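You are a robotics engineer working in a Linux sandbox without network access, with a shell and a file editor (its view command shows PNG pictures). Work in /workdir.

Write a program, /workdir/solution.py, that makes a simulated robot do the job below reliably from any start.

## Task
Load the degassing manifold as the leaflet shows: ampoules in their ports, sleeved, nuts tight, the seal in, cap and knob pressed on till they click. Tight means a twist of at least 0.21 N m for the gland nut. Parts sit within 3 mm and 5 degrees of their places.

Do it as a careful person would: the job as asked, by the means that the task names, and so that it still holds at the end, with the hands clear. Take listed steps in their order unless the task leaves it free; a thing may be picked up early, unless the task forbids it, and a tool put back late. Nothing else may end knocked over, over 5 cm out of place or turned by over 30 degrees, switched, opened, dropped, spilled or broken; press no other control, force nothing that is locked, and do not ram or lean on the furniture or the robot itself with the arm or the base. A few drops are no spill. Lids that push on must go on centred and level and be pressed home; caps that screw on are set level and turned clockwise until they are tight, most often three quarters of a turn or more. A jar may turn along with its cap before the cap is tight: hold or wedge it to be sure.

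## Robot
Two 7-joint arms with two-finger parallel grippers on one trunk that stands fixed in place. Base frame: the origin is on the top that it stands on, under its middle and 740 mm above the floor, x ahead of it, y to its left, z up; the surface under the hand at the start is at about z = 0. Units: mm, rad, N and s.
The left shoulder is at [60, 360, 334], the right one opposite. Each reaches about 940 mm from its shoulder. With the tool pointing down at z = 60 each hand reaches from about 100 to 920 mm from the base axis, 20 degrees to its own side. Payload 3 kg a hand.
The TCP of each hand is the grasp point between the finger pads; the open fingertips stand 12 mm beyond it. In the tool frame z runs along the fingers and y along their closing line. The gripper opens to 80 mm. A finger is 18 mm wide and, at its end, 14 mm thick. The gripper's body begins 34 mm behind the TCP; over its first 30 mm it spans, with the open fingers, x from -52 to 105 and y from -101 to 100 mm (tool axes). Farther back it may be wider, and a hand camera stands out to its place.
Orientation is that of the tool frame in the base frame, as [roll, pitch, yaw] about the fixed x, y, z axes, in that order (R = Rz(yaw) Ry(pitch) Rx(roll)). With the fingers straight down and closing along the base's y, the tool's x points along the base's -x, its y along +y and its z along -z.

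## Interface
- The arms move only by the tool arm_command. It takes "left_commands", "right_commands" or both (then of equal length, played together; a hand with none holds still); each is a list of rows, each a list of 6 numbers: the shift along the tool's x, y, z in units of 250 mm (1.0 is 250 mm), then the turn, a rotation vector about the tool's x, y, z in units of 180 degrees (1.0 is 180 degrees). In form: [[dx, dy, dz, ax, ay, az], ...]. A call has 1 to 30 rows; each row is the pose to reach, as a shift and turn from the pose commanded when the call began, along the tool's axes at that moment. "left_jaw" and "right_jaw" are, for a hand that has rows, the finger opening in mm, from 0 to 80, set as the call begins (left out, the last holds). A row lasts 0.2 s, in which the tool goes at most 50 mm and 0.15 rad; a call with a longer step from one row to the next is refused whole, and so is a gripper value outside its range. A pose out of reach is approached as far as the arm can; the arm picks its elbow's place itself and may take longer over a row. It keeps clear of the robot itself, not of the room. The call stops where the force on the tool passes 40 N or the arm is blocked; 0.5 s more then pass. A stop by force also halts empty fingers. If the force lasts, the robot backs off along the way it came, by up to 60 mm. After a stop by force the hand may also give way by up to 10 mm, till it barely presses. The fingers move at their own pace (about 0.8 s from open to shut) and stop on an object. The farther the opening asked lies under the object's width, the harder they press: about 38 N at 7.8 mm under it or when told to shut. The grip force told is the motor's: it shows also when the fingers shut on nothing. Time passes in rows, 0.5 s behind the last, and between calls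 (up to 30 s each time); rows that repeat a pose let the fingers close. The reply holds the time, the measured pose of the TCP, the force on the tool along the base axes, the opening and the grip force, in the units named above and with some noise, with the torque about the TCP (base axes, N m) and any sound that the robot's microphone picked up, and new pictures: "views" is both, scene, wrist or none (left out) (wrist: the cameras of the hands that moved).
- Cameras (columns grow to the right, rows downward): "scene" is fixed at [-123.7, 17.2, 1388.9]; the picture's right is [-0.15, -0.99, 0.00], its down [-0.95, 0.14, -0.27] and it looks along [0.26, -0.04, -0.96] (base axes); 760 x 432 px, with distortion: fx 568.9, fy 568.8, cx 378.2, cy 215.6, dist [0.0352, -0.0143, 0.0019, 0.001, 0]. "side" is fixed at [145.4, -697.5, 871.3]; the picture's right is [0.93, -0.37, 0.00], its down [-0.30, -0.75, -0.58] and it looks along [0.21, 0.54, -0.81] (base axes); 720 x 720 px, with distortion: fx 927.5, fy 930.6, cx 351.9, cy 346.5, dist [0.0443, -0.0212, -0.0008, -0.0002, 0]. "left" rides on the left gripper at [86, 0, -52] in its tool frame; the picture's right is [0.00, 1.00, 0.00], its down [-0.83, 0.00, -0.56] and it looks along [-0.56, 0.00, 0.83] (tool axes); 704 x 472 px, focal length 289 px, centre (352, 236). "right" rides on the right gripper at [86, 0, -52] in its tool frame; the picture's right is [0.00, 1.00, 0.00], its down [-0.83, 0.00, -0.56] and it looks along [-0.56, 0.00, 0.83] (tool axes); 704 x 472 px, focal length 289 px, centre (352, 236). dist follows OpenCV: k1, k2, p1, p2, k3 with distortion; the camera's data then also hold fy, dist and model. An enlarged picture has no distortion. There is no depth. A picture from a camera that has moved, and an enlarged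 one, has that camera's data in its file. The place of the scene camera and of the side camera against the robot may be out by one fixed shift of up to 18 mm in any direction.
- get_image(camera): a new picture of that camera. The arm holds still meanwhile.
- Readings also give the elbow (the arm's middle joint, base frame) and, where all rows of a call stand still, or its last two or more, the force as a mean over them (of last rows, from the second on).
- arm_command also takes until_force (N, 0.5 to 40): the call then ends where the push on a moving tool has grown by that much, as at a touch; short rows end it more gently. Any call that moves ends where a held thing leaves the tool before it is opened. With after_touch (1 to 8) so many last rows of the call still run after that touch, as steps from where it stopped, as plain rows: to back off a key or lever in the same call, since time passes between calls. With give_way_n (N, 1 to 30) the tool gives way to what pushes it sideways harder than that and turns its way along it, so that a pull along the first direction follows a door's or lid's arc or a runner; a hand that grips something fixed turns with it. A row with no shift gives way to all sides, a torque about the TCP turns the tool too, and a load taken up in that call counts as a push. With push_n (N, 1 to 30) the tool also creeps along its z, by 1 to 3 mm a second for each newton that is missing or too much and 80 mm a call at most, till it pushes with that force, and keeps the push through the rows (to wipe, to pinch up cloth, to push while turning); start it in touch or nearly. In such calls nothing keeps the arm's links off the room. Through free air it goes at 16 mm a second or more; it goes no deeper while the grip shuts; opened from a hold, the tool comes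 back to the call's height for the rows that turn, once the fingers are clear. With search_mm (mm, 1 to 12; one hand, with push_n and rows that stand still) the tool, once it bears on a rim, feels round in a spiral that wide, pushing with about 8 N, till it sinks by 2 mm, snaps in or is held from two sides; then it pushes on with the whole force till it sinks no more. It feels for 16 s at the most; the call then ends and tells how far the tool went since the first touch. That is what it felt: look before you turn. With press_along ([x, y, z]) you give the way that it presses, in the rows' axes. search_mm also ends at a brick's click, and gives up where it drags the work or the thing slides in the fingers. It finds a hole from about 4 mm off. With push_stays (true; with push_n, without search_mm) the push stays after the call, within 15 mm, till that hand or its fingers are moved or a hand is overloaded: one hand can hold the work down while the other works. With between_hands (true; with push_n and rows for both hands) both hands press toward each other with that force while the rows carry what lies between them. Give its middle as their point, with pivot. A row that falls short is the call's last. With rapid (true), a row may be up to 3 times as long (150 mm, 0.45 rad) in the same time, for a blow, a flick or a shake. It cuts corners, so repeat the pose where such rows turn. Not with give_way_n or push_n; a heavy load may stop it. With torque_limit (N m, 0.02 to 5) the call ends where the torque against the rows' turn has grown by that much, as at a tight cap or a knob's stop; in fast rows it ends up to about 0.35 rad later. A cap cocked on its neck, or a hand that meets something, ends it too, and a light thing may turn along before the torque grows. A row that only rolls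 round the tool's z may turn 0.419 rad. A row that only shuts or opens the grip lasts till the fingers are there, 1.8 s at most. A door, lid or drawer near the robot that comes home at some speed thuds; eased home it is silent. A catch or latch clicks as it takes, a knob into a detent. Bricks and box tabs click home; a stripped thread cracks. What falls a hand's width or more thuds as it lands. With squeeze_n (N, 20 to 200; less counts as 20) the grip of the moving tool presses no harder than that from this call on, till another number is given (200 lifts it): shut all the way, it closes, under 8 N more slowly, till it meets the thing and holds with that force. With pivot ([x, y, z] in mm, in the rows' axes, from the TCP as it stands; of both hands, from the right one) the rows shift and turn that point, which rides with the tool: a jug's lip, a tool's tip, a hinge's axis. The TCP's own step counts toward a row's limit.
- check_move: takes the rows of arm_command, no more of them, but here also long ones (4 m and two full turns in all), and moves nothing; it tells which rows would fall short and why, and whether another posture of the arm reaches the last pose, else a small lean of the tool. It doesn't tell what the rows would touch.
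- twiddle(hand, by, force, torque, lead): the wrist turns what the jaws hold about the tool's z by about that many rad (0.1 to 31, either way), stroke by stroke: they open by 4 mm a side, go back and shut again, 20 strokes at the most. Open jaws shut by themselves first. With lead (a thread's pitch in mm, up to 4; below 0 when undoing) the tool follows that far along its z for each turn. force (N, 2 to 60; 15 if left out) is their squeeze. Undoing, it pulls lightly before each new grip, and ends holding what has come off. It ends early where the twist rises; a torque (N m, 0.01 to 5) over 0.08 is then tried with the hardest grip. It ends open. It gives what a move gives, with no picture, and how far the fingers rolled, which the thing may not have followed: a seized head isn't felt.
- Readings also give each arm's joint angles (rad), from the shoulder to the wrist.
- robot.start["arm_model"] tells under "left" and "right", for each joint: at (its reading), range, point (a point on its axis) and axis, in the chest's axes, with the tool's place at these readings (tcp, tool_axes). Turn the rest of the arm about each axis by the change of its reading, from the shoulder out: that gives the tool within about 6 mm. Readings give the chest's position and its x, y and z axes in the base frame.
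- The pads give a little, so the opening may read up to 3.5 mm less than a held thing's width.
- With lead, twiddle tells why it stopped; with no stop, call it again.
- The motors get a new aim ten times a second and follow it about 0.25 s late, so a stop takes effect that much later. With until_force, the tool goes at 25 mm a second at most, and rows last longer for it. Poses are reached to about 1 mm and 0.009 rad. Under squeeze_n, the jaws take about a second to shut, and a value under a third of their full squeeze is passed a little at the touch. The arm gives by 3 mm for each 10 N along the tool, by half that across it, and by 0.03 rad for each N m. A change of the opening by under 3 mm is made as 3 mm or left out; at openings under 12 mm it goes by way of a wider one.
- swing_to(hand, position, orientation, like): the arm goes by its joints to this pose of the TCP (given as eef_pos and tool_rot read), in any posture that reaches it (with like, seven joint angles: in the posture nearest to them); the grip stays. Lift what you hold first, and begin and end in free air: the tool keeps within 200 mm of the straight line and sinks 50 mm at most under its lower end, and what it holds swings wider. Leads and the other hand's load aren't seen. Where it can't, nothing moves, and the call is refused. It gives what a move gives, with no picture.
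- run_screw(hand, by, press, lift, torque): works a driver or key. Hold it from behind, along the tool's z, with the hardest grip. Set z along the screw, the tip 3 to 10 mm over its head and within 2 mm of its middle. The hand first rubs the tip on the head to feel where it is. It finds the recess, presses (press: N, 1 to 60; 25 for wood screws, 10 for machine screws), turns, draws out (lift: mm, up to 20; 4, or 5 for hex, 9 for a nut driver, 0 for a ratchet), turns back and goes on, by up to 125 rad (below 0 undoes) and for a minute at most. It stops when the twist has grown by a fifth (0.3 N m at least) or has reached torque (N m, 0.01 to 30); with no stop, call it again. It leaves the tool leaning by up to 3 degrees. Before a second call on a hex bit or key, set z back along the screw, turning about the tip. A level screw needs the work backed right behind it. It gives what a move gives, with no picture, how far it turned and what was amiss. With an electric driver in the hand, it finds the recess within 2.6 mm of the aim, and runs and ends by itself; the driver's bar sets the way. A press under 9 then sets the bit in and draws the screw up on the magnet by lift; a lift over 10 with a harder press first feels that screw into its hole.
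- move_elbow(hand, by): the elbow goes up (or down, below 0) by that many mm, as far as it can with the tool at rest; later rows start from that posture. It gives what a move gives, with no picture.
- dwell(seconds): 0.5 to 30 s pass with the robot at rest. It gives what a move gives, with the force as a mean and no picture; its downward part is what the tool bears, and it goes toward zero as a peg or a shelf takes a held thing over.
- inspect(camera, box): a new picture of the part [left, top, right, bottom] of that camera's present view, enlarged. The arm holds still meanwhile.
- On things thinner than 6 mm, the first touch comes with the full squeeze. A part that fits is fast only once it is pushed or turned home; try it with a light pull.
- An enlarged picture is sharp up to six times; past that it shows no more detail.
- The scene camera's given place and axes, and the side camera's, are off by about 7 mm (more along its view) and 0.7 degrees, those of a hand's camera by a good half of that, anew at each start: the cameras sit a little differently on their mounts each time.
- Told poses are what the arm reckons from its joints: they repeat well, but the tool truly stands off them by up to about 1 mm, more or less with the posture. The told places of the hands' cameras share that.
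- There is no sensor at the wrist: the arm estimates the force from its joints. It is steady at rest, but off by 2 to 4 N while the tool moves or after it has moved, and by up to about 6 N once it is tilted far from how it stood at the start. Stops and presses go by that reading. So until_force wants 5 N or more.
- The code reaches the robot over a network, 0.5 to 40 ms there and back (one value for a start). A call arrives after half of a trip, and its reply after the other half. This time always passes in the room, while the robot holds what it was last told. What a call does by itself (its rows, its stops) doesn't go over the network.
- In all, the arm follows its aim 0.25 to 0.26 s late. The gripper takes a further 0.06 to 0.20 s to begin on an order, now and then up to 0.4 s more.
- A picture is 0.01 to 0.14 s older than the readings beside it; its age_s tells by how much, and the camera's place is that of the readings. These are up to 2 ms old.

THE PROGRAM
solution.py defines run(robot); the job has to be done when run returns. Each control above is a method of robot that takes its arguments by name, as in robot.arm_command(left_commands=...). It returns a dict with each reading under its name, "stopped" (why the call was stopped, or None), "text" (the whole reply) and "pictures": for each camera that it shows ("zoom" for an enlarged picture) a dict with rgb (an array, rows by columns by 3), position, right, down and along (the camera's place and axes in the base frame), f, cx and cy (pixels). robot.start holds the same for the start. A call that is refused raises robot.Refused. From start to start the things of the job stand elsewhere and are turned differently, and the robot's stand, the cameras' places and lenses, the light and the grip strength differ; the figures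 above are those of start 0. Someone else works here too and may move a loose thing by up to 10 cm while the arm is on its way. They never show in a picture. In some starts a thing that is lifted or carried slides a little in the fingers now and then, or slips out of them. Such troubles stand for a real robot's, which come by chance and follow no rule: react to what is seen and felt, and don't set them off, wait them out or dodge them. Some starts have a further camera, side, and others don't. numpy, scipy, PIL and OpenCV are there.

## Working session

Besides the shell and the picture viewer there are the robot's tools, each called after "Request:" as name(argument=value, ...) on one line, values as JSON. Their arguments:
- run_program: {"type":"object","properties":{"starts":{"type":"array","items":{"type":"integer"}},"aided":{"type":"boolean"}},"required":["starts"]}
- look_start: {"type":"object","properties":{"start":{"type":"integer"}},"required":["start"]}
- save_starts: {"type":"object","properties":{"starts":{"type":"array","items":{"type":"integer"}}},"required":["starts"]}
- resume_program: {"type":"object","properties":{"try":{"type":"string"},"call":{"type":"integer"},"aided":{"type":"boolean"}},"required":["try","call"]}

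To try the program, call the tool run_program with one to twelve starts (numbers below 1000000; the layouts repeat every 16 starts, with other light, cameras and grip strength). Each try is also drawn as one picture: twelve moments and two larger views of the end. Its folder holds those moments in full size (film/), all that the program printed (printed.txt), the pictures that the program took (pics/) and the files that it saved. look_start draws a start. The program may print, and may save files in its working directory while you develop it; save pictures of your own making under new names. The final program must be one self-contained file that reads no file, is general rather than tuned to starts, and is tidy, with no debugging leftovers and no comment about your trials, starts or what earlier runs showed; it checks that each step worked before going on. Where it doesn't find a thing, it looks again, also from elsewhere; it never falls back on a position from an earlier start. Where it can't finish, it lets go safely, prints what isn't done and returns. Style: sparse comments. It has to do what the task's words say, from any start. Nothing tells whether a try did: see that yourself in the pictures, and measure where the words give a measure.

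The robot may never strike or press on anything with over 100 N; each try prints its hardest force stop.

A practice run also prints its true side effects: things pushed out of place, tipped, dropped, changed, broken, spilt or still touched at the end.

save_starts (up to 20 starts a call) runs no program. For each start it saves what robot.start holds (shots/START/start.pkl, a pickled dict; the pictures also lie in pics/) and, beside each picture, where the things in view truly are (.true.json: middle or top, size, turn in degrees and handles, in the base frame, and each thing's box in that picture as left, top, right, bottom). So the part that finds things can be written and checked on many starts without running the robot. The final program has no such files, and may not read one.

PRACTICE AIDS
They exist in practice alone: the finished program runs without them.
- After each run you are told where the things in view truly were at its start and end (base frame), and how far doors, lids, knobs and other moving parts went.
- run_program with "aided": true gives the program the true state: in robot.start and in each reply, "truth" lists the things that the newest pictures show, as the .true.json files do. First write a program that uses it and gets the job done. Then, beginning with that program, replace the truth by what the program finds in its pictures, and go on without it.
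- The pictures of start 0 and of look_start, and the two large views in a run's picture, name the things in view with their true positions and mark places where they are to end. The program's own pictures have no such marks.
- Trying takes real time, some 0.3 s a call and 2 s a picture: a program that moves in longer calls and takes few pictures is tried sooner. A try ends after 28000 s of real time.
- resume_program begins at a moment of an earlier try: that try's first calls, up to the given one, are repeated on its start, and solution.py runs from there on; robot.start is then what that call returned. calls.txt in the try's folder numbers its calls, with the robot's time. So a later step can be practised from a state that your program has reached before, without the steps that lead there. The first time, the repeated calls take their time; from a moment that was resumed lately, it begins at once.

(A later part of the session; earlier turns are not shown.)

```bash
cd /workdir && wc -l src/*.py dev/log.py && cat dev/build.sh && cat src/f_job.py
```

```text
   90 src/a_head.py
  267 src/b_arm.py
  217 src/c_view.py
  134 src/c_wpart.py
  213 src/d_bench.py
  293 src/e_rig.py
  376 src/f_job.py
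   53 dev/log.py
 1643 total
#!/bin/bash
cd /workdir; cat src/[a-z]_*.py > solution.py; [ -n "$1" ] && cat dev/$1.py >> solution.py; python3 -m py_compile solution.py; wc -l solution.py
class Handling(Lookout):
    """Takes up loose parts, and brings those that are fallen or hard to reach within easy reach."""

    HOVER = 55
    LEANS, UTMOST_LEANS = np.array([0, 0.3, -0.3, -0.45, 0.6, 0.75, 0.85, 0.9]), (-0.56, 0.95)

    def __init__(self, robot):
        super().__init__(robot)
        self.taken_from = None

    def pick_plans(self, arm, part, lean=0.0, unusual=False):
        """Plans to come down on a part. A leaning hand goes as low as it can, and may grip a little short."""
        yaws = part.heading + self.YAWS[::6] if part.lying else np.arange(48) * np.pi / 24 if lean else self.YAWS
        axes = tool_axes(np.tile(yaws, 2 if lean else 1), lean)
        if part.upright and not lean:
            grasp = np.tile(part.foot + KINDS[part.kind].grip * UP, (len(axes), 1))
        else:
            lowest = (hand_points(0) @ axes[0].T)[:, 2].min()
            short = np.where(np.arange(len(axes)) < len(yaws), 6, 6 + 2.5 / max(abs(np.sin(lean)), 0.3))[:, None]
            grasp = part.middle + max(1.5 - lowest - part.width(UP) / 2, 1) * UP - short * axes[:, :, 2] * [1, 1, 0]
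        widths = np.round([part.width(closing) for closing in axes[:, :, 1]])
        for slack in (28 if lean > 0.86 else 16, 8):
            plans = [plan for width in set(widths) for plan in self.plans(
                arm, grasp[widths == width] + [[self.HOVER * UP], [0 * UP]], axes[widths == width], width + slack, [part.prism], unusual)]
            if plans:
                break
        extra = lambda plan: 0.1 * np.linalg.norm((plan.position - part.middle)[:2]) + 1.5 * (slack == 8)
        return sorted((p._replace(cost=p.cost + extra(p)) for p in plans), key=lambda p: p.cost)

    def approach(self, plan, part):
        """Goes over the part and looks. Gives the part as it is seen, and the plan set right."""
        arm, self.lost_at = plan.arm, part.middle
        self.travel(plan)
        self.jaws(arm, plan.opening)
        view = self.look(arm)
        self.notice(view)
        seen = self.bench.identify(view, part)
        if seen and part.kind not in ONE_WAY_UP and seen.axis @ part.axis < 0:
            part = part.flipped
        same = seen and (seen.kind, seen.colour) == (part.kind, part.colour)
        if not same or np.linalg.norm(seen.middle - part.middle) > 10 or seen.axis @ part.axis < 0.9:
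            self.fallen |= not part.upright
            raise Mishap(f"the {part.kind} has been moved")
        turn = spin(wrap(seen.heading - part.heading) * part.lying * UP)
        plan = plan._replace(position=seen.middle + turn @ (plan.position - part.middle), axes=turn @ plan.axes)
        others = [b for b in self.bench.things() if b != seen.prism]
        path = plan.position - grid([0], [0], np.linspace(0, self.HOVER, 5))
        if self.planner.hand_room(path, plan.axes[None], hand_points(plan.opening), others, (-1, -4)).min() < -0.7:
            raise Mishap(f"something is in the way of the {part.kind}")
        return plan, seen

    def lower(self, plan):
        low = plan.position - self.HOVER * UP
        self.slide(plan.arm, low + 34 * UP, plan.axes)
        self.slide(plan.arm, low, step=4, until_force=10)
        if plan.arm.pose[0][2] > low[2] + 2.5:
            self.shunned.append(plan.q)
            raise Mishap("the hand met something on its way down")

    def pick(self, plan, part):
        plan, part = self.approach(plan, part)
        arm = plan.arm
        self.lower(plan)
        if not self.grip(arm, part.width(plan.axes[:, 1]), KINDS[part.kind].squeeze):
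            self.jaws(arm, plan.opening)
            raise Mishap(f"the {part.kind} was not in the fingers")
        held = part.moved(-arm.pose[0]).moved(0, arm.pose[1].T)
        arm.held, self.taken_from = held.moved(-held.middle * CLOSING), part.middle * [1, 1, 0]
        self.bench.loose.remove(part)
        self.slide(arm, plan.position, plan.axes, step=14)

    def release_lean(self, axis, name):
        """The lean at which a part, with that axis in the hand, settles nearest to upright, and how near (-1 to 1)."""
        rises = axis[0] * np.sin(self.LEANS) - axis[2] * np.cos(self.LEANS)
        rises = rises if name in ONE_WAY_UP else abs(rises)
        settles = (rises > 0.8) | (abs(rises) < 0.25) | (rises < -0.97)
        best = np.where(settles, rises - 0.01 * abs(self.LEANS), -2).argmax()
        return self.LEANS[best], rises[best]

    def free_spots(self, part, arms):
        """Clear spots of the bench: those first that are near, and at an easy reach for this arm and one of the others."""
        if part.kind == "ampoule":
            return [self.taken_from]
        spots = self.bench.place(0) + grid(np.arange(-200, 211, 25), np.arange(-400, 401, 25), [0])
        spots = spots[gap(self.bench.things(), spots[:, None] + 5 * UP, KINDS[part.kind].radius) > 39]
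        distance = lambda point: np.linalg.norm((spots - point)[:, :2], axis=1)
        strain = lambda arm: np.maximum(abs(distance(arm.shoulder) - 490) - 60, 0)
        effort = strain(self.working) + np.min([strain(arm) for arm in arms], 0) + 0.2 * distance(self.working.pose[0])
        return spots[np.argsort(effort)][:70]

    def set_down(self, takers):
        """Puts the held part on a free spot where one of those arms can take it; an ampoule goes back into the rack."""
        arm, choices = self.working, []
        part, opening = arm.held, arm.width + 16
        axes = tool_axes(self.YAWS, self.release_lean(part.axis, part.kind)[0])
        leaning = part.moved(0, axes[0])
        height = max(leaning.width(UP) / 2 - leaning.middle[2], 1.5 - (hand_points(opening) @ axes[0].T)[:, 2].min())
        for spot in self.free_spots(part, takers):
            down = spot + height * UP - axes @ part.middle * [1, 1, 0]
            for plan in self.plans(arm, (down + self.HOVER * UP, down + 2 * UP), axes, opening)[:1]:
                there = part.moved(0, plan.axes).resting(spot)
                costs = [taking.cost for taker in takers for taking in self.pick_plans(taker, there)]
                if costs or there.lying:
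                    choices.append((plan.cost + 0.5 * min(costs, default=3) + 0.05 * len(choices), plan, there))
            if len(choices) == 8:
                break
        if not choices:
            raise Mishap("there is no free spot on the bench")
        self.put(*min(choices, key=lambda choice: choice[0])[1:])

    def put(self, plan, there):
        arm = plan.arm
        self.travel(plan)
        self.settle(arm)
        self.notice(self.look(arm))
        if gap([p.prism for p in self.bench.loose], there.middle[None]) < 34:
            raise Mishap("the spot is not free")
        self.slide(arm, plan.position - (self.HOVER - 30) * UP)
        self.slide(arm, plan.position - self.HOVER * UP, step=2, until_force=6)
        if plan.position[2] - arm.pose[0][2] < self.HOVER - 20:
            raise Mishap("the part met something on its way down")
        self.bench.loose.append(there)
        self.jaws(arm, plan.opening)
        self.slide(arm, plan.position, plan.axes, step=14)

    def corner_plans(self, arm, part):
        """Plans for a part in a tight corner: the wide-open hand stands to one side and draws the part in as it shuts."""
        spot, points, plans = self.bench.floor(part.middle), hand_points(80), []
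        neighbours = [p.prism for p in self.bench.loose if p is not part]
        for lean, tilt, side in grid([0.6, 0.9, 0.95], [0, 0.09], [-1, 1]):
            axes = spin(np.outer(np.arange(96) * np.pi / 48, UP)) @ spin([side * tilt, 0, 0]) @ tool_axes(0, lean)
            across = side * level(axes[:, :, 1])
            aside = np.array([(35 - part.width(way) / 2) * way for way in across])
            low = spot - aside - 7 * axes[:, :, 2] * [1, 1, 0] + (1.5 - (points @ axes[0].T)[:, 2].min()) * UP
            clear = gap(neighbours, spot - np.linspace(0, 55, 6)[:, None] * across[:, None]) > KINDS[part.kind].radius
            if clear.any():
                plans += self.plans(arm, low[clear] + [[self.HOVER * UP], [0 * UP]], axes[clear], 80, [part.prism], True)
        return plans

    def free(self, part):
        """Takes a fallen or ill-placed part in any way that serves, or else takes away a neighbour of it."""
        def cost(plan, lean):
            rise = self.release_lean(part.axis @ plan.axes, part.kind)[1]
            return plan.cost + (lean in self.UTMOST_LEANS) + (2 * lean ** 2 if part.upright else -20 * rise)

        choices = []
        for lean in (*self.LEANS, *self.UTMOST_LEANS):
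            for arm in self.arms:
                plans = self.pick_plans(arm, part, lean) or self.pick_plans(arm, part, lean, True)
                choices += [plan._replace(cost=cost(plan, lean)) for plan in plans]
            if part.upright and choices and min(plan.cost for plan in choices) < 2 + 2 * lean ** 2:
                break
        choices = choices or [plan for arm in self.arms for plan in self.corner_plans(arm, part)]
        if choices:
            self.note("free", part, self.easiest(choices))
            return self.pick(self.easiest(choices), part)
        near = [p for p in self.bench.loose if p is not part and np.linalg.norm(p.middle - part.middle) < 75 and p.kind != "ampoule"]
        plans = [(plan.cost, plan, p) for p in near for arm in self.arms for plan in self.pick_plans(arm, p)[:1]]
        if plans:
            return self.pick(*min(plans, key=lambda choice: choice[0])[1:])
        self.shunned, self.lost_at = [], part.middle
        self.look_again(part)
        raise Mishap(f"the {part.kind} is out of reach")


class Job(Handling):
    """The steps of the leaflet."""

    def __init__(self, robot):
        super().__init__(robot)
        self.to_do, self.misses = list(STEPS), 0

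    def do(self):
        self.survey()
        self.persist(self.clear_corners, tries=8)
        while self.to_do:
            self.shunned, self.misses = [], 0
            self.persist(self.load, *self.to_do[0], tries=12)
            del self.to_do[0]

    def withdraw(self, attempt):
        if self.working and self.working.held:
            self.set_down(self.arms)
        self.park()

    def clear_corners(self, attempt):
        """Brings out the parts that no upright hand could take once the ampoules stand in the manifold."""
        for _ in range(15):
            held = self.working and self.working.held
            if held:
                self.set_down(self.placers(held.kind, next(along for name, _, along in self.to_do if name == held.kind)))
            self.search()
            self.bench.fitted = [Part("ampoule", None, self.bench.place(along, 38), UP) for along in PORTS]
            stuck = [p for p in self.bench.loose if p.kind != "ampoule" and not any(self.pick_plans(arm, p) for arm in self.arms)]
            self.bench.fitted = []
            if not stuck or attempt == 7:
                return
            self.free(max(stuck, key=lambda p: min(np.linalg.norm(p.foot - arm.shoulder) for arm in self.arms)))

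    def load(self, name, colour, along, attempt):
        self.fallen |= attempt > 1
        first_time = not self.bench.fitted_at(along, name)
        if first_time:
            self.fetch(name, colour, along)
            self.insert(along)
        if name == "nut":
            self.tighten(along, first_time)
        if first_time or name == "nut":
            self.let_go(name)
        if name in ("cap", "knob") and not self.clicked:
            self.press_home(name, along)
        self.verify(name, along)

    def place_plans(self, arms, name, along):
        kind = KINDS[name]
        path = [self.bench.place(along, z + kind.grip) for z in (kind.entry + 26, kind.seat)]
        for unusual in (False, True):
            plans = [plan for arm in arms for plan in
                     self.plans(arm, path, tool_axes(self.YAWS), 2 * kind.radius + 10, self.bench.at(along), unusual)[:1]]
            if plans:
                return plans
        self.shunned = []
        raise Mishap("its place is out of reach")

    def placers(self, name, along):
        """The arms that reach a place, and how hard it is for each."""
        return {plan.arm: plan.cost for plan in self.place_plans(self.arms, name, along)}

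    def fetch(self, name, colour, along):
        """Gets a part upright into a hand that reaches its place, after setting it right if need be."""
        placers = self.placers(name, along)
        for _ in range(7):
            held = self.working and self.working.held
            if held:
                well_held = held.axis[2] < -0.99 and self.misses < 4
                if (held.kind, held.colour) == (name, colour) and self.working in placers and well_held:
                    return
                self.set_down(placers)
            self.misses = 0
            self.search()
            parts = sorted(self.bench.named(name, colour), key=lambda part: -part.axis[2])
            choices = [(plan._replace(cost=plan.cost + cost), part) for part in parts if part.upright
                       for arm, cost in placers.items() for plan in self.pick_plans(arm, part)[:1]]
            if choices:
                best = self.easiest([plan for plan, _ in choices])
                self.pick(*next(choice for choice in choices if choice[0] is best))
            else:
                self.free(parts[0])
        raise Mishap(f"the {name} could not be taken")

    def go_over(self, arms, name, along):
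        """Brings a hand over a place and looks at that and at what it holds. Gives the place as it is seen."""
        self.travel(self.easiest(self.place_plans(arms, name, along)))
        arm, kind = self.working, KINDS[name]
        self.settle(arm)
        region = [ring(kind.radius + 8, z) + arm.aim[0] for z in (kind.height - kind.grip + 6, -kind.grip - 8)]
        view = self.look(arm, np.vstack(region + [ring(26, 45) + self.bench.place(along)]))
        if arm.held:
            arm.held = seen_in_hand(view, arm.held)
        return self.bench.find_place(view, along, [arm.held.moved(*view.tool).hull()] if arm.held else [])

    def insert(self, along):
        arm, self.clicked = self.working, False
        kind = KINDS[arm.held.kind]
        self.misses += 1
        target = self.go_over([arm], arm.held.kind, along)
        over_foot, posture = -arm.aim[1] @ arm.held.foot, arm.q
        foot = lambda: arm.pose[0][2] - over_foot[2]
        self.slide(arm, target * [1, 1, 0] + (kind.entry + 4) * UP + over_foot, step=12, rest=1)
        self.note("aim", arm.held, target - self.bench.place(along), arm.pose[0] - arm.aim[0])
        self.to_height(arm, max(kind.entry - 5, kind.seat) + over_foot[2], step=1.5, until_force=7)
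        if foot() > kind.entry - 2 and self.misses > 1:
            self.play(arm, np.zeros((3, 6)), arm.aim, push_n=8, search_mm=3)
        if foot() < kind.entry - 2:
            if foot() > kind.seat + 8:
                self.to_height(arm, kind.seat + 5 + over_foot[2], step=4, until_force=8)
            self.to_height(arm, kind.seat - 1 - 0.5 * kind.push + over_foot[2], step=1.5, until_force=kind.push)
        self.note("seated", arm.pose[0] - over_foot - target * [1, 1, 0], arm.force, self.clicked)
        if foot() > kind.seat + kind.doubt and not self.clicked:
            self.shunned.append(posture)
            raise Mishap(f"the {arm.held.kind} did not go home")
        home = NUT_HOME if arm.held.kind == "nut" else kind.seat
        self.bench.fitted.append(replace(arm.held, foot=self.bench.place(along, home), axis=UP))

    def tighten(self, along, in_hand):
        """Turns the nut clockwise, stroke by stroke, until it stands fast and the fingers ride over its ribs.

        That takes about twice the twist asked for, and shows in the opening more surely than in the arm's torque."""
        kind, height = KINDS["nut"], 71.5
        opening = 2 * kind.radius + 8
        if not in_hand:
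            target = self.go_over(self.arms, "nut", along)
            self.jaws(self.working, opening)
            self.slide(self.working, target * [1, 1, 0] + 115 * UP)
            self.to_height(self.working, height, step=4, until_force=10)
        arm, free_run, ribs = self.working, 16.0 * in_hand, 0
        arm.held, centre = None, np.r_[arm.aim[0][:2], height]
        try:
            for stroke in range(30):
                if (stroke or not in_hand) and not self.grip(arm, 2 * kind.radius, kind.squeeze):
                    raise Mishap("the nut was lost")
                on = self.roll_range(arm, opening, self.bench.at(along))[1]
                run_down = min(on, free_run)
                if run_down:
                    self.roll(arm, run_down)
                    free_run -= run_down
                for _ in range(int((on - run_down) / 0.39)):
                    before = arm.width
                    self.roll(arm, 0.39, step=0.2, torque_limit=1)
                    ribs += arm.width > before + 0.4
                    self.note("w", arm.width, ribs, self.robot.last[arm.side + "_moment"][2], self.robot.last[arm.side + "_finger_force"])
                    if ribs == 3:
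                        return self.settle(arm)
                self.jaws(arm, opening)
                if np.linalg.norm(arm.aim[0] - centre) > 1.5:
                    self.slide(arm, centre, step=4, until_force=10)
                back, on = self.roll_range(arm, opening, self.bench.at(along))
                if on - back < 0.45:
                    self.shunned.append(arm.q)
                    raise Mishap("there is no room to turn the nut")
                self.roll(arm, back)
            raise Mishap("the nut does not come tight")
        except Mishap:
            self.let_go("nut")
            raise

    def let_go(self, name):
        kind = KINDS[name]
        self.jaws(self.working, 2 * kind.radius + 10)
        self.to_height(self.working, max(kind.entry, kind.seat + kind.height) + 35, rest=1)

    def press_home(self, name, along):
        """Presses a cap or knob down with the shut fingers."""
        target, kind = self.go_over(self.arms, name, along), KINDS[name]
        arm, touch = self.working, kind.seat + kind.height + 12
        self.slide(arm, target * [1, 1, 0] + (touch + 20) * UP)
        self.jaws(arm, 0, squeeze_n=20)
        self.to_height(arm, touch - 20, step=1.2, until_force=32)
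        self.note("thumb", arm.pose[0][2] - touch, arm.force, self.clicked)
        self.to_height(arm, touch + 20, step=8)
        self.let_go(name)
        if not self.clicked:
            self.verify(name, along)
            raise Mishap(f"the {name} does not click")

    def verify(self, name, along):
        """Sees that the part sits in its place. If it does not, it counts as loose again."""
        part, spot = self.bench.fitted_at(along, name), self.bench.place(along)
        ampoule = [spot + np.vstack([ring(6, 68), ring(6, 102)])] if name in ("sleeve", "nut") else []
        for again in (False, True):
            if again:
                self.shunned.append(self.working.q)
                self.go_over(self.arms, name, along)
            view = self.look(self.working, spot + np.vstack([ring(28, 40), ring(28, 105)]))
            view.hide(ampoule)
            self.note("verify", match(view, [part], (-2, 2), (-2, 2), (-2, 4))[1])
            if match(view, [part], (-2, 2), (-2, 2), (-2, 4))[1] > 0.1:
                return
        self.bench.fitted.remove(part)
        self.lost_at, self.fallen = spot, True
        stuck, score = match(view, [part], (-2, 2), (-2, 2), (4, 45))
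        if score > self.bench.FAIR_MATCH:
            self.bench.loose.append(stuck)
        raise Mishap(f"the {name} is not in its place")


def run(robot):
    job = Job(robot)
    try:
        job.do()
    except (Mishap, robot.Refused) as problem:
        print(f"Not done: {', '.join(f'{colour} {name}' for name, colour, _ in job.to_do)} ({problem})")
    try:
        job.persist(job.withdraw)
    except Mishap as problem:
        print(f"The hands are not parked ({problem})")
```

```bash
cd /workdir && cat src/a_head.py src/e_rig.py dev/log.py
```

```text
"""Loads the degassing manifold as its leaflet shows, guided by the two hand cameras."""
from collections import namedtuple
from dataclasses import dataclass, replace

import cv2
import numpy as np
from scipy.sparse.csgraph import dijkstra
from scipy.spatial.transform import Rotation

# Sizes in mm. grip: TCP over the part's foot; entry and seat: its foot as it meets its place and when home;
# doubt: how far over its seat it may read and yet be let go.
Kind = namedtuple("Kind", "colour radius height grip squeeze entry seat doubt push")
KINDS = {
    "ampoule": Kind(None, 6, 64, 45, 20, 54, 38, 6, 7),
    "sleeve": Kind("white", 10, 12, 16, 20, 102, 54, 4, 7),
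    "nut": Kind("brass", 15, 23, 20, 30, 102, 51.5, 2.5, 7),
    "seal": Kind("brown", 14, 12, 16.5, 25, 58, 54, 2, 12),
    "cap": Kind("blue", 18, 20, 16, 60, 66, 49, 4, 22),
    "knob": Kind("orange", 15, 18, 16, 60, 66, 54, 4, 24),
}
# What shows of each kind, as radius and height from its foot up. Of an ampoule, that is its band.
PROFILES = {
    "ampoule": [(6.1, 36.9), (6.1, 58.2)],
    "sleeve": [(6.5, 0), (10, 0), (10, 12), (6.5, 12)],
    "nut": [(10.8, 0), (15, 0), (15.5, 23), (6.6, 23)],
    "seal": [(14, 5.3), (14, 7.3), (13.3, 8.3), (7.5, 8.3), (7.5, 12.3), (4.9, 12.3)],
    "cap": [(15.5, 0), (18, 0), (18, 19), (17, 20), (0, 20)],
    "knob": [(4.5, 0.7), (15, 0.7), (15, 16.6), (13, 18.6), (0, 18.6)],
    "port": [(10.25, 38), (10.25, 54), (7, 54)],
    "gauge": [(15, 55), (15, 58), (8.7, 58)],
    "vent": [(12, 38), (12, 52), (4, 52), (4, 66), (0, 66)],
}
# Places along the manifold, from its middle.
PORTS = (93, 31, -31, -93)
GAUGE, VENT = 155, -155
FITTINGS = {**dict.fromkeys(PORTS, "port"), GAUGE: "gauge", VENT: "vent"}
LEAFLET_COLOURS = ("green", "red", "yellow", "blue")
STEPS = ([("ampoule", colour, along) for colour, along in zip(LEAFLET_COLOURS, PORTS)]
         + [(name, KINDS[name].colour, along) for name in ("sleeve", "nut") for along in PORTS]
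         + [("seal", "brown", GAUGE), ("cap", "blue", GAUGE), ("knob", "orange", VENT)])
ONE_WAY_UP = ("nut", "cap", "knob")
NUT_HOME = 47.5
UP, CLOSING = np.array([0.0, 0.0, 1.0]), np.array([0.0, 1.0, 0.0])
CAMERA_PLACE = np.array([86.4, 0, -51.5])
CAMERA_AXES = np.array([[0, 1, 0], [-0.8274, 0, -0.5616], [-0.5616, 0, 0.8274]])


class Mishap(Exception):
    """A step did not work and may be tried again."""


def unit(v):
    return v / np.linalg.norm(v, axis=-1, keepdims=True)


def level(v):
    return unit(v * [1, 1, 0])


def wrap(angle):
    return (angle + np.pi) % (2 * np.pi) - np.pi


def spin(rotvec):
    return Rotation.from_rotvec(rotvec).as_matrix()


def tool_axes(yaw, lean=0.0):
    """Fingers down; at yaw 0 the camera is on the robot's side, and a positive lean raises it."""
    return spin(np.multiply.outer(yaw, UP)) @ np.diag([-1.0, 1, -1]) @ spin([0, lean, 0])


def grid(*axes):
    return np.stack(np.meshgrid(*axes, indexing="ij"), -1).reshape(-1, len(axes)).astype(float)


def placed(points, pose):
    """Points of a thing that stands at pose (x, y, yaw), in the base frame."""
    return np.asarray(points, float) @ spin(pose[2] * UP).T + [pose[0], pose[1], 0]


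def block(pose, half_x, half_y, top):
    return placed(grid([-half_x, half_x], [-half_y, half_y], [0, top]), pose)


def ring(radius, z, y=0.0, count=36):
    angle = np.arange(count) * 2 * np.pi / count
    return np.c_[radius * np.cos(angle), y + radius * np.sin(angle), np.full(count, z)]


class Rig:
    """The robot's moves and pictures, among the things known to stand on the bench."""

    YAWS = np.arange(24) * np.pi / 12

    def __init__(self, robot):
        self.robot = robot
        self.arms = [Arm(robot.start, side) for side in ("left", "right")]
        self.planner = Planner(self.arms)
        self.bench = Bench(self.planner.trunk_corners)
        self.working = None
        self.shunned = []
        self.lost_at = np.zeros(3)
        self.clicked = self.fallen = False

    def persist(self, action, *arguments, tries=5):
        for attempt in range(tries):
            try:
                self.rise()
                return action(*arguments, attempt)
            except (Mishap, self.robot.Refused) as problem:
                trouble = problem
                self.note("MISHAP", action.__name__, attempt, problem)
        raise Mishap(trouble)

    def call(self, name, **arguments):
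        reply = getattr(self.robot, name)(**arguments)
        for arm in self.arms:
            arm.read(reply)
        self.clicked |= "snap" in reply["text"]
        return reply

    def look(self, arm, points=None):
        """A picture from the hand, enlarged on the given points."""
        if points is None:
            return View(self.robot.get_image(camera=arm.side)["pictures"][arm.side], arm)
        sample = self.robot.start["pictures"][arm.side]
        size = np.array(np.shape(sample["rgb"])[1::-1])
        tcp, axes = arm.pose
        local = ((points - tcp) @ axes - CAMERA_PLACE - arm.mount[:3]) @ CAMERA_AXES.T
        pixels = np.clip(sample["f"] * local[:, :2] / np.maximum(local[:, 2:], 1) + size / 2, 0, size)
        low, high = pixels.min(0), pixels.max(0)
        half = size / 2 * np.clip(((high - low) / size).max(), 0.2, 1)
        middle = np.clip((low + high) / 2, half, size - half)
        box = [int(round(v)) for v in (*(middle - half), *(middle + half))]
        return View(self.robot.inspect(camera=arm.side, box=box)["pictures"]["zoom"], arm)

    def play(self, arm, rows, end, **options):
        """Runs rows that lead to the pose end, and tells whether the touch that was asked for stopped them."""
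        reply = self.call("arm_command", **{f"{arm.side}_commands": np.array(rows).tolist()}, **options)
        short = "out of reach" in reply["text"]
        guided = any(name in options for name in ("until_force", "torque_limit", "push_n"))
        arm.aim = arm.pose if reply["stopped"] or short or "push_n" in options else end
        self.check_grip(arm, reply)
        if short or (reply["stopped"] and not guided):
            self.shunned.append(arm.q)
            raise Mishap(f"the {arm.side} arm was held up")
        return bool(reply["stopped"])

    def slide(self, arm, position, axes=None, step=30, rest=0, **options):
        start, start_axes = arm.aim
        axes = start_axes if axes is None else axes
        shift, turn = (position - start) @ start_axes, Rotation.from_matrix(start_axes.T @ axes).as_rotvec()
        count = int(np.clip(np.ceil(max(np.linalg.norm(shift) / step, np.linalg.norm(turn) / 0.12)), 1, 30 - rest))
        share = np.minimum(np.arange(1, count + rest + 1) / count, 1)
        return self.play(arm, np.outer(share, np.r_[shift / 250, turn / np.pi]), (position, axes), **options)

    def to_height(self, arm, z, **options):
        return self.slide(arm, np.r_[arm.aim[0][:2], z], **options)

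    def roll(self, arm, angle, step=0.41, rest=0, **options):
        """Turns the tool about its own axis; with the fingers down, a positive angle is clockwise."""
        count = max(1, int(np.ceil(abs(angle) / step)))
        share = np.minimum(np.arange(1, count + rest + 1) / count, 1)
        end = arm.aim[0], arm.aim[1] @ spin(angle * UP)
        return self.play(arm, np.outer(share, [0, 0, 0, 0, 0, angle / np.pi]), end, **options)

    def settle(self, arm, **options):
        self.play(arm, np.zeros((1, 6)), arm.aim, **options)

    def jaws(self, arm, opening, **options):
        arm.held = None
        self.settle(arm, **{f"{arm.side}_jaw": float(opening)}, **options)

    def grip(self, arm, width, squeeze):
        """Shuts the fingers and tells whether they hold something that wide."""
        self.jaws(arm, 0, squeeze_n=squeeze)
        for _ in range(3):
            before = arm.width
            self.settle(arm)
            if abs(arm.width - before) < 0.8:
                break
        return -3.5 < arm.width - width < 2

    def check_grip(self, arm, reply):
        if arm.held and "left the tool" in reply["text"]:
            self.call("dwell", seconds=1)
        if arm.held and arm.width < arm.held.width(CLOSING) - 5:
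            arm.held, self.lost_at, self.fallen = None, arm.pose[0], True
            raise Mishap("the part slipped out of the fingers")

    def outline(self, arm):
        """Points on the hand and on what it holds, with room for that to slide."""
        points = hand_points(arm.width)
        return np.vstack([points, arm.held.hull(), arm.held.hull() + 14 * UP]) if arm.held else points

    def plans(self, arm, corners, axes, opening, spared=(), unusual=False):
        """Plans for straight moves from corner to corner, each given once or for each orientation."""
        corners = [np.broadcast_to(corner, (len(axes), 3)) for corner in corners]
        legs = [np.linspace(a, b, 2 + int(np.linalg.norm(b - a, axis=1).max() / 30))[1:] for a, b in zip(corners, corners[1:])]
        plans = self.planner.options(arm, np.vstack([corners[:1]] + legs), axes, opening, self.bench.things(), spared, unusual)
        return [p for p in plans if all(abs(p.q - q).max() > 0.5 for q in self.shunned)]

    def easiest(self, plans):
        return min(plans, key=lambda plan: plan.cost + (plan.arm is not self.working))

    def travel(self, plan):
        arm, refused = plan.arm, []
        if self.working not in (None, arm):
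            self.park()
        self.working = arm
        for _ in range(6):
            try:
                way = self.planner.way(arm, plan.q, self.outline(arm), self.bench.things(), refused)
            except Mishap:
                break
            for q in way:
                if not self.swing(arm, q):
                    leg = np.r_[arm.q, q]
                    shares = (0.6, 0.35, 0.8) if abs(q - arm.q).max() > 0.3 else ()
                    if not any(self.swing(arm, arm.q + share * (q - arm.q)) for share in shares):
                        refused.append(leg)
                    break
            else:
                return
        self.shunned.append(plan.q)
        raise Mishap(f"the {arm.side} arm cannot get there")

    def swing(self, arm, q):
        """Goes to a posture, and tells whether the robot took the order."""
        position, axes = (v[0] for v in arm.forward(q[None]))
        try:
            reply = self.call("swing_to", hand=arm.side, position=position.tolist(), like=q.tolist(),
                              orientation=Rotation.from_matrix(axes).as_euler("xyz").tolist())
        except self.robot.Refused:
            return False
        arm.aim = arm.pose if reply["stopped"] else (position, axes)
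        self.check_grip(arm, reply)
        if reply["stopped"]:
            raise Mishap(f"the {arm.side} arm was held up")
        return True

    def rise(self):
        """Takes the working hand straight up until it is free to travel."""
        arm = self.working
        if arm and self.bench.manifold is not None:
            position, axes = arm.aim
            heights = position + grid([0], [0], np.arange(0, 101, 10))
            room = self.planner.hand_room(heights, axes[None], self.outline(arm), self.bench.things(), TRAVEL)
            if room[0] < -3:
                self.slide(arm, heights[np.minimum(room, 0).argmax()], step=12)

    def park(self):
        if self.working:
            self.travel(self.working.parking)
            self.working = None

    def roll_range(self, arm, opening, spared=()):
        """How far the tool can turn back and on about its axis where it stands."""
        position, axes = arm.aim
        things = self.bench.things()
        others = [b for b in things if b not in spared]
        least, limits = min(self.planner.arm_room(arm, arm.q[None], things)[0], 0) - 3, []
        for step in (-0.1, 0.1):
            turned = axes @ spin(np.outer(np.arange(1, 56) * step, UP))
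            q = arm.q + np.outer(np.arange(1, 56) * step * np.sign(arm.axes[6] @ arm.tool[:, 2]), np.eye(7)[6])
            room = self.planner.hand_room(position[None], turned, hand_points(opening), others, (1, 1))
            free = (room > 0) & (self.planner.arm_room(arm, q, things) > least)
            free &= np.minimum(q[:, 6] - arm.low[6], arm.high[6] - q[:, 6]) > 0.5
            free[:np.argmax(free[:8])] = True
            limits.append(step * np.argmin(np.r_[free, False]))
        return limits


class Lookout(Rig):
    """Finds the things on the bench."""

    def hover(self, arms, positions, axes):
        """Takes a hand to whichever of the poses is easiest, and gives its arm."""
        plans = [plan for arm in arms for plan in self.plans(arm, [positions], axes, arm.width)[:1]]
        if not plans:
            raise Mishap("there is no place to look from")
        self.travel(self.easiest(plans))
        self.settle(self.working)
        return self.working

    def survey(self):
        for arm in self.arms:
            self.to_height(arm, 410, step=45)
        wide, close, manifolds = self.persist(self.overlook), [], []
        for arm in self.arms[::-1]:
            self.persist(self.calibrate, arm)
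            manifolds.append(self.bench.manifold)
            close += self.persist(self.scan, arm)
        for view in wide:
            view.correct(view.arm.mount)
        self.bench.manifold = np.mean(manifolds, 0)
        self.bench.refine_fixtures(wide)
        for view in close:
            self.notice(view)
        self.lost_at = self.bench.place(0)
        self.persist(lambda attempt: self.comb(280, False, close))

    def overlook(self, attempt):
        views = []
        for arm in self.arms:
            position = [330 + 50 * attempt, arm.sign * (200 + 80 * (attempt % 2)), 420 + 15 * attempt]
            self.hover([arm], position, tool_axes(np.zeros(1), 0.4))
            picture = self.robot.get_image(camera=arm.side)["pictures"][arm.side]
            arm.cast = colour_cast(picture)
            views.append(View(picture, arm))
        if not self.bench.find_fixtures(views):
            raise Mishap("the manifold, its rack and its leaflet are not all in sight")
        return views

    def calibrate(self, arm, attempt):
        spots = placed(grid([0, 30], np.linspace(-60, 60, 5) * (1 + attempt % 3), [150]), self.bench.manifold)
        self.hover([arm], np.repeat(spots, 8, 0), tool_axes(np.tile(self.YAWS[::3], 10)))
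        self.shunned = [arm.q]
        back, on = self.roll_range(arm, arm.width)
        views = []
        for angle in (back, (on - back) / 2, (on - back) / 2):
            self.roll(arm, angle, rest=2)
            views.append(self.look(arm))
        arm.mount = self.bench.fit_mount(views)
        self.shunned = []

    def scan(self, arm, attempt):
        """Pictures of one side of the bench."""
        x, y, _ = self.bench.manifold
        spots = grid(x + np.array([-20, 20, 60]), y + arm.sign * np.array([100, 170]), [340 + 20 * attempt])
        self.hover([arm], spots, tool_axes(np.zeros(6), 0.35))
        return [self.look(arm, grid(xs, y + arm.sign * np.array([-40, 470]), [0])) for xs in ((20, x + 30), (x - 30, x + 280))]

    def notice(self, view, thorough=False):
        if view.arm.held:
            view.hide([view.arm.held.moved(drop * UP).moved(*view.tool).hull() for drop in (0, 7, 14)])
        self.bench.find_parts(view, thorough)

    def gaze(self, spot, height):
        """A picture from over the spot, or from as near to that as a hand can go; None if none can."""
        axes = np.tile(tool_axes(self.YAWS[::2] + np.random.uniform(0, 0.5), 0.4), (6, 1, 1))
        for offset in (20, 70, 130):
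            eyes = np.repeat(spot * [1, 1, 0] + ring(offset, height, count=6), 12, 0)
            try:
                return self.look(self.hover(self.arms, eyes - axes @ CAMERA_PLACE, axes))
            except Mishap:
                self.rise()

    def comb(self, height, thorough, views=()):
        """Looks at what the views leave unseen, from where a part was last known outward, until none is missing."""
        spots, scale = grid(*self.bench.extent(20), [12]), 175 / height
        spots = spots[gap(self.bench.fixtures()[1:] + self.planner.trunk, spots[:, None] - 9 * UP) > 9]
        spots = spots[np.linalg.norm((spots - self.lost_at)[:, :2], axis=1).argsort()]
        for view in views:
            spots = spots[~self.bench.in_sight(view, spots, scale)]
        while len(spots) and self.bench.missing():
            apart = np.linalg.norm(spots - spots[0], axis=1)
            view = self.gaze(spots[apart < height - 140].mean(0), height)
            spots = spots[apart > (45 if view else 110)]
            if view:
                self.notice(view, thorough)
                spots = spots[~self.bench.in_sight(view, spots, scale)]
                for part in [p for p in self.bench.loose if not p.upright]:
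                    self.look_again(part)

    def search(self):
        for height, thorough in ((280, self.fallen), (215, True)):
            if self.bench.missing():
                self.comb(height, thorough)
        if self.bench.missing():
            raise Mishap("it cannot find the " + " or the ".join(name for name, _ in self.bench.missing()))
        self.fallen = False

    def look_again(self, part):
        """Takes a closer look at a part, and forgets it if it is not there."""
        view = self.gaze(part.middle, 190)
        if view:
            self.bench.identify(view, part)
        elif part in self.bench.loose:
            self.bench.loose.remove(part)



import pickle, time, traceback, sys
OUT = open('out.txt', 'w'); LOG = []
np.set_printoptions(precision=2, suppress=True, linewidth=200)
class Spy:
    def __init__(s, robot): s.r = robot; s.start = robot.start; s.Refused = robot.Refused; s.n = 0; s.t = 0; s.last = None
    def __getattr__(s, name):
        def f(**k):
            s.n += 1
            try: r = getattr(s.r, name)(**k)
            except s.Refused as e:
                print(s.n, 'REFUSED', name, {a: np.round(b, 2) for a, b in k.items() if a in ('position', 'like')}, e, file=OUT, flush=True); raise
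            s.t = r.get('time', s.t); s.last = r
            extra = [l for l in r['text'].split('\n') if l and not l.startswith(('left_', 'right_', 'left joints', 'right joints', 'chest', 'time'))]
            if 'passed its limit' in r['text'] or 'blocked' in r['text']:
                h = 'left' if 'left hand' in r['text'] else 'right'
                print(s.n, 'FORCE', name, [l[:260] for l in extra if 'stopped' in l], *[np.array(r[h + x]) for x in ('_eef_pos', '_joint angles', '_ft_force')], 'goal', np.array(k.get('like', 0)), file=OUT)
            extra = [l[:70] for l in extra if 'by as much as was asked' not in l and 'by the amount asked' not in l and 'stops so far' not in l]
            if name not in ('get_image', 'inspect') and extra: print(s.n, s.t, name, extra, file=OUT, flush=True)
            return r
        return f
Part.__repr__ = lambda p: f'<{p.colour} {p.kind} {np.round(p.foot, 1)} {np.round(p.axis, 2)}>'
Arm.__repr__ = lambda a: a.side
Plan.__repr__ = lambda p: f'<{p.arm} cost {p.cost:.1f} at {np.round(p.position)} z {p.axes[:, 2]} y {p.axes[:, 1]} open {p.opening}>'
Rig.note = lambda s, *a: print(s.robot.n, s.robot.t, *a, file=OUT, flush=True)
def hook(cls, name, before=None, after=None):
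    old = getattr(cls, name)
    def new(s, *a, **k):
        if before: before(s, *a, **k)
        r = old(s, *a, **k)
        if after: after(s, r, *a, **k)
        return r
    new.__name__ = name; setattr(cls, name, new)
def logged(s, r, arm, points=None):
    pic = dict(list(s.robot.last['pictures'].values())[0]); pic['rgb'] = cv2.imencode('.png', np.asarray(pic['rgb']))[1]; b = s.bench
    t = lambda p: p and (p.kind, p.colour, p.foot, p.axis)
    LOG.append(dict(n=s.robot.n, by=sys._getframe(2).f_code.co_name, pic=pic, side=arm.side, pose=arm.pose, q=arm.q, width=arm.width, truth=s.robot.last.get('truth'), cast=arm.cast, mount=arm.mount,
                    held=t(arm.held), step=s.to_do[:1], fix=(b.manifold, b.rack, b.leaflet), loose=[t(p) for p in b.loose], fitted=[t(p) for p in b.fitted]))
hook(Rig, 'look', after=logged)
hook(Job, 'load', lambda s, *a: s.note('== load', *a, 'cpu', round(time.process_time(), 1)))
hook(Rig, 'swing', after=lambda s, r, arm, q: s.note('  swing', r, arm.side, np.round(arm.aim[0]), q))
hook(Lookout, 'survey', after=lambda s, r: s.note('survey', s.bench.manifold, s.bench.rack, s.bench.leaflet, [a.mount for a in s.arms], *s.bench.loose, 'missing', s.bench.missing(), sep='\n') if 0 else s.note('survey', s.bench.manifold, s.bench.rack, s.bench.leaflet, [a.mount for a in s.arms], s.bench.loose, 'missing', s.bench.missing()))
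hook(Lookout, 'gaze', lambda s, *a: s.note('gaze', *a, s.bench.missing()))
hook(Lookout, 'look_again', lambda s, p: s.note('  again', p, 'missing', s.bench.missing()))
hook(Handling, 'approach', after=lambda s, r, plan, part: s.note('approach', part, r[1], r[0]))
hook(Handling, 'put', after=lambda s, r, plan, there: s.note('put', there, plan))
hook(Handling, 'pick', after=lambda s, r, plan, part: s.note('picked', plan.arm.held, plan.arm.width))
plain_run = run
def run(robot):
    try: plain_run(Spy(robot)); print('END', file=OUT, flush=True)
    except Exception as e:
        print('FAILED', traceback.format_exc(), file=OUT, flush=True); print('FAILED', repr(e))
    pickle.dump(LOG, open('log.pkl', 'wb'))
```

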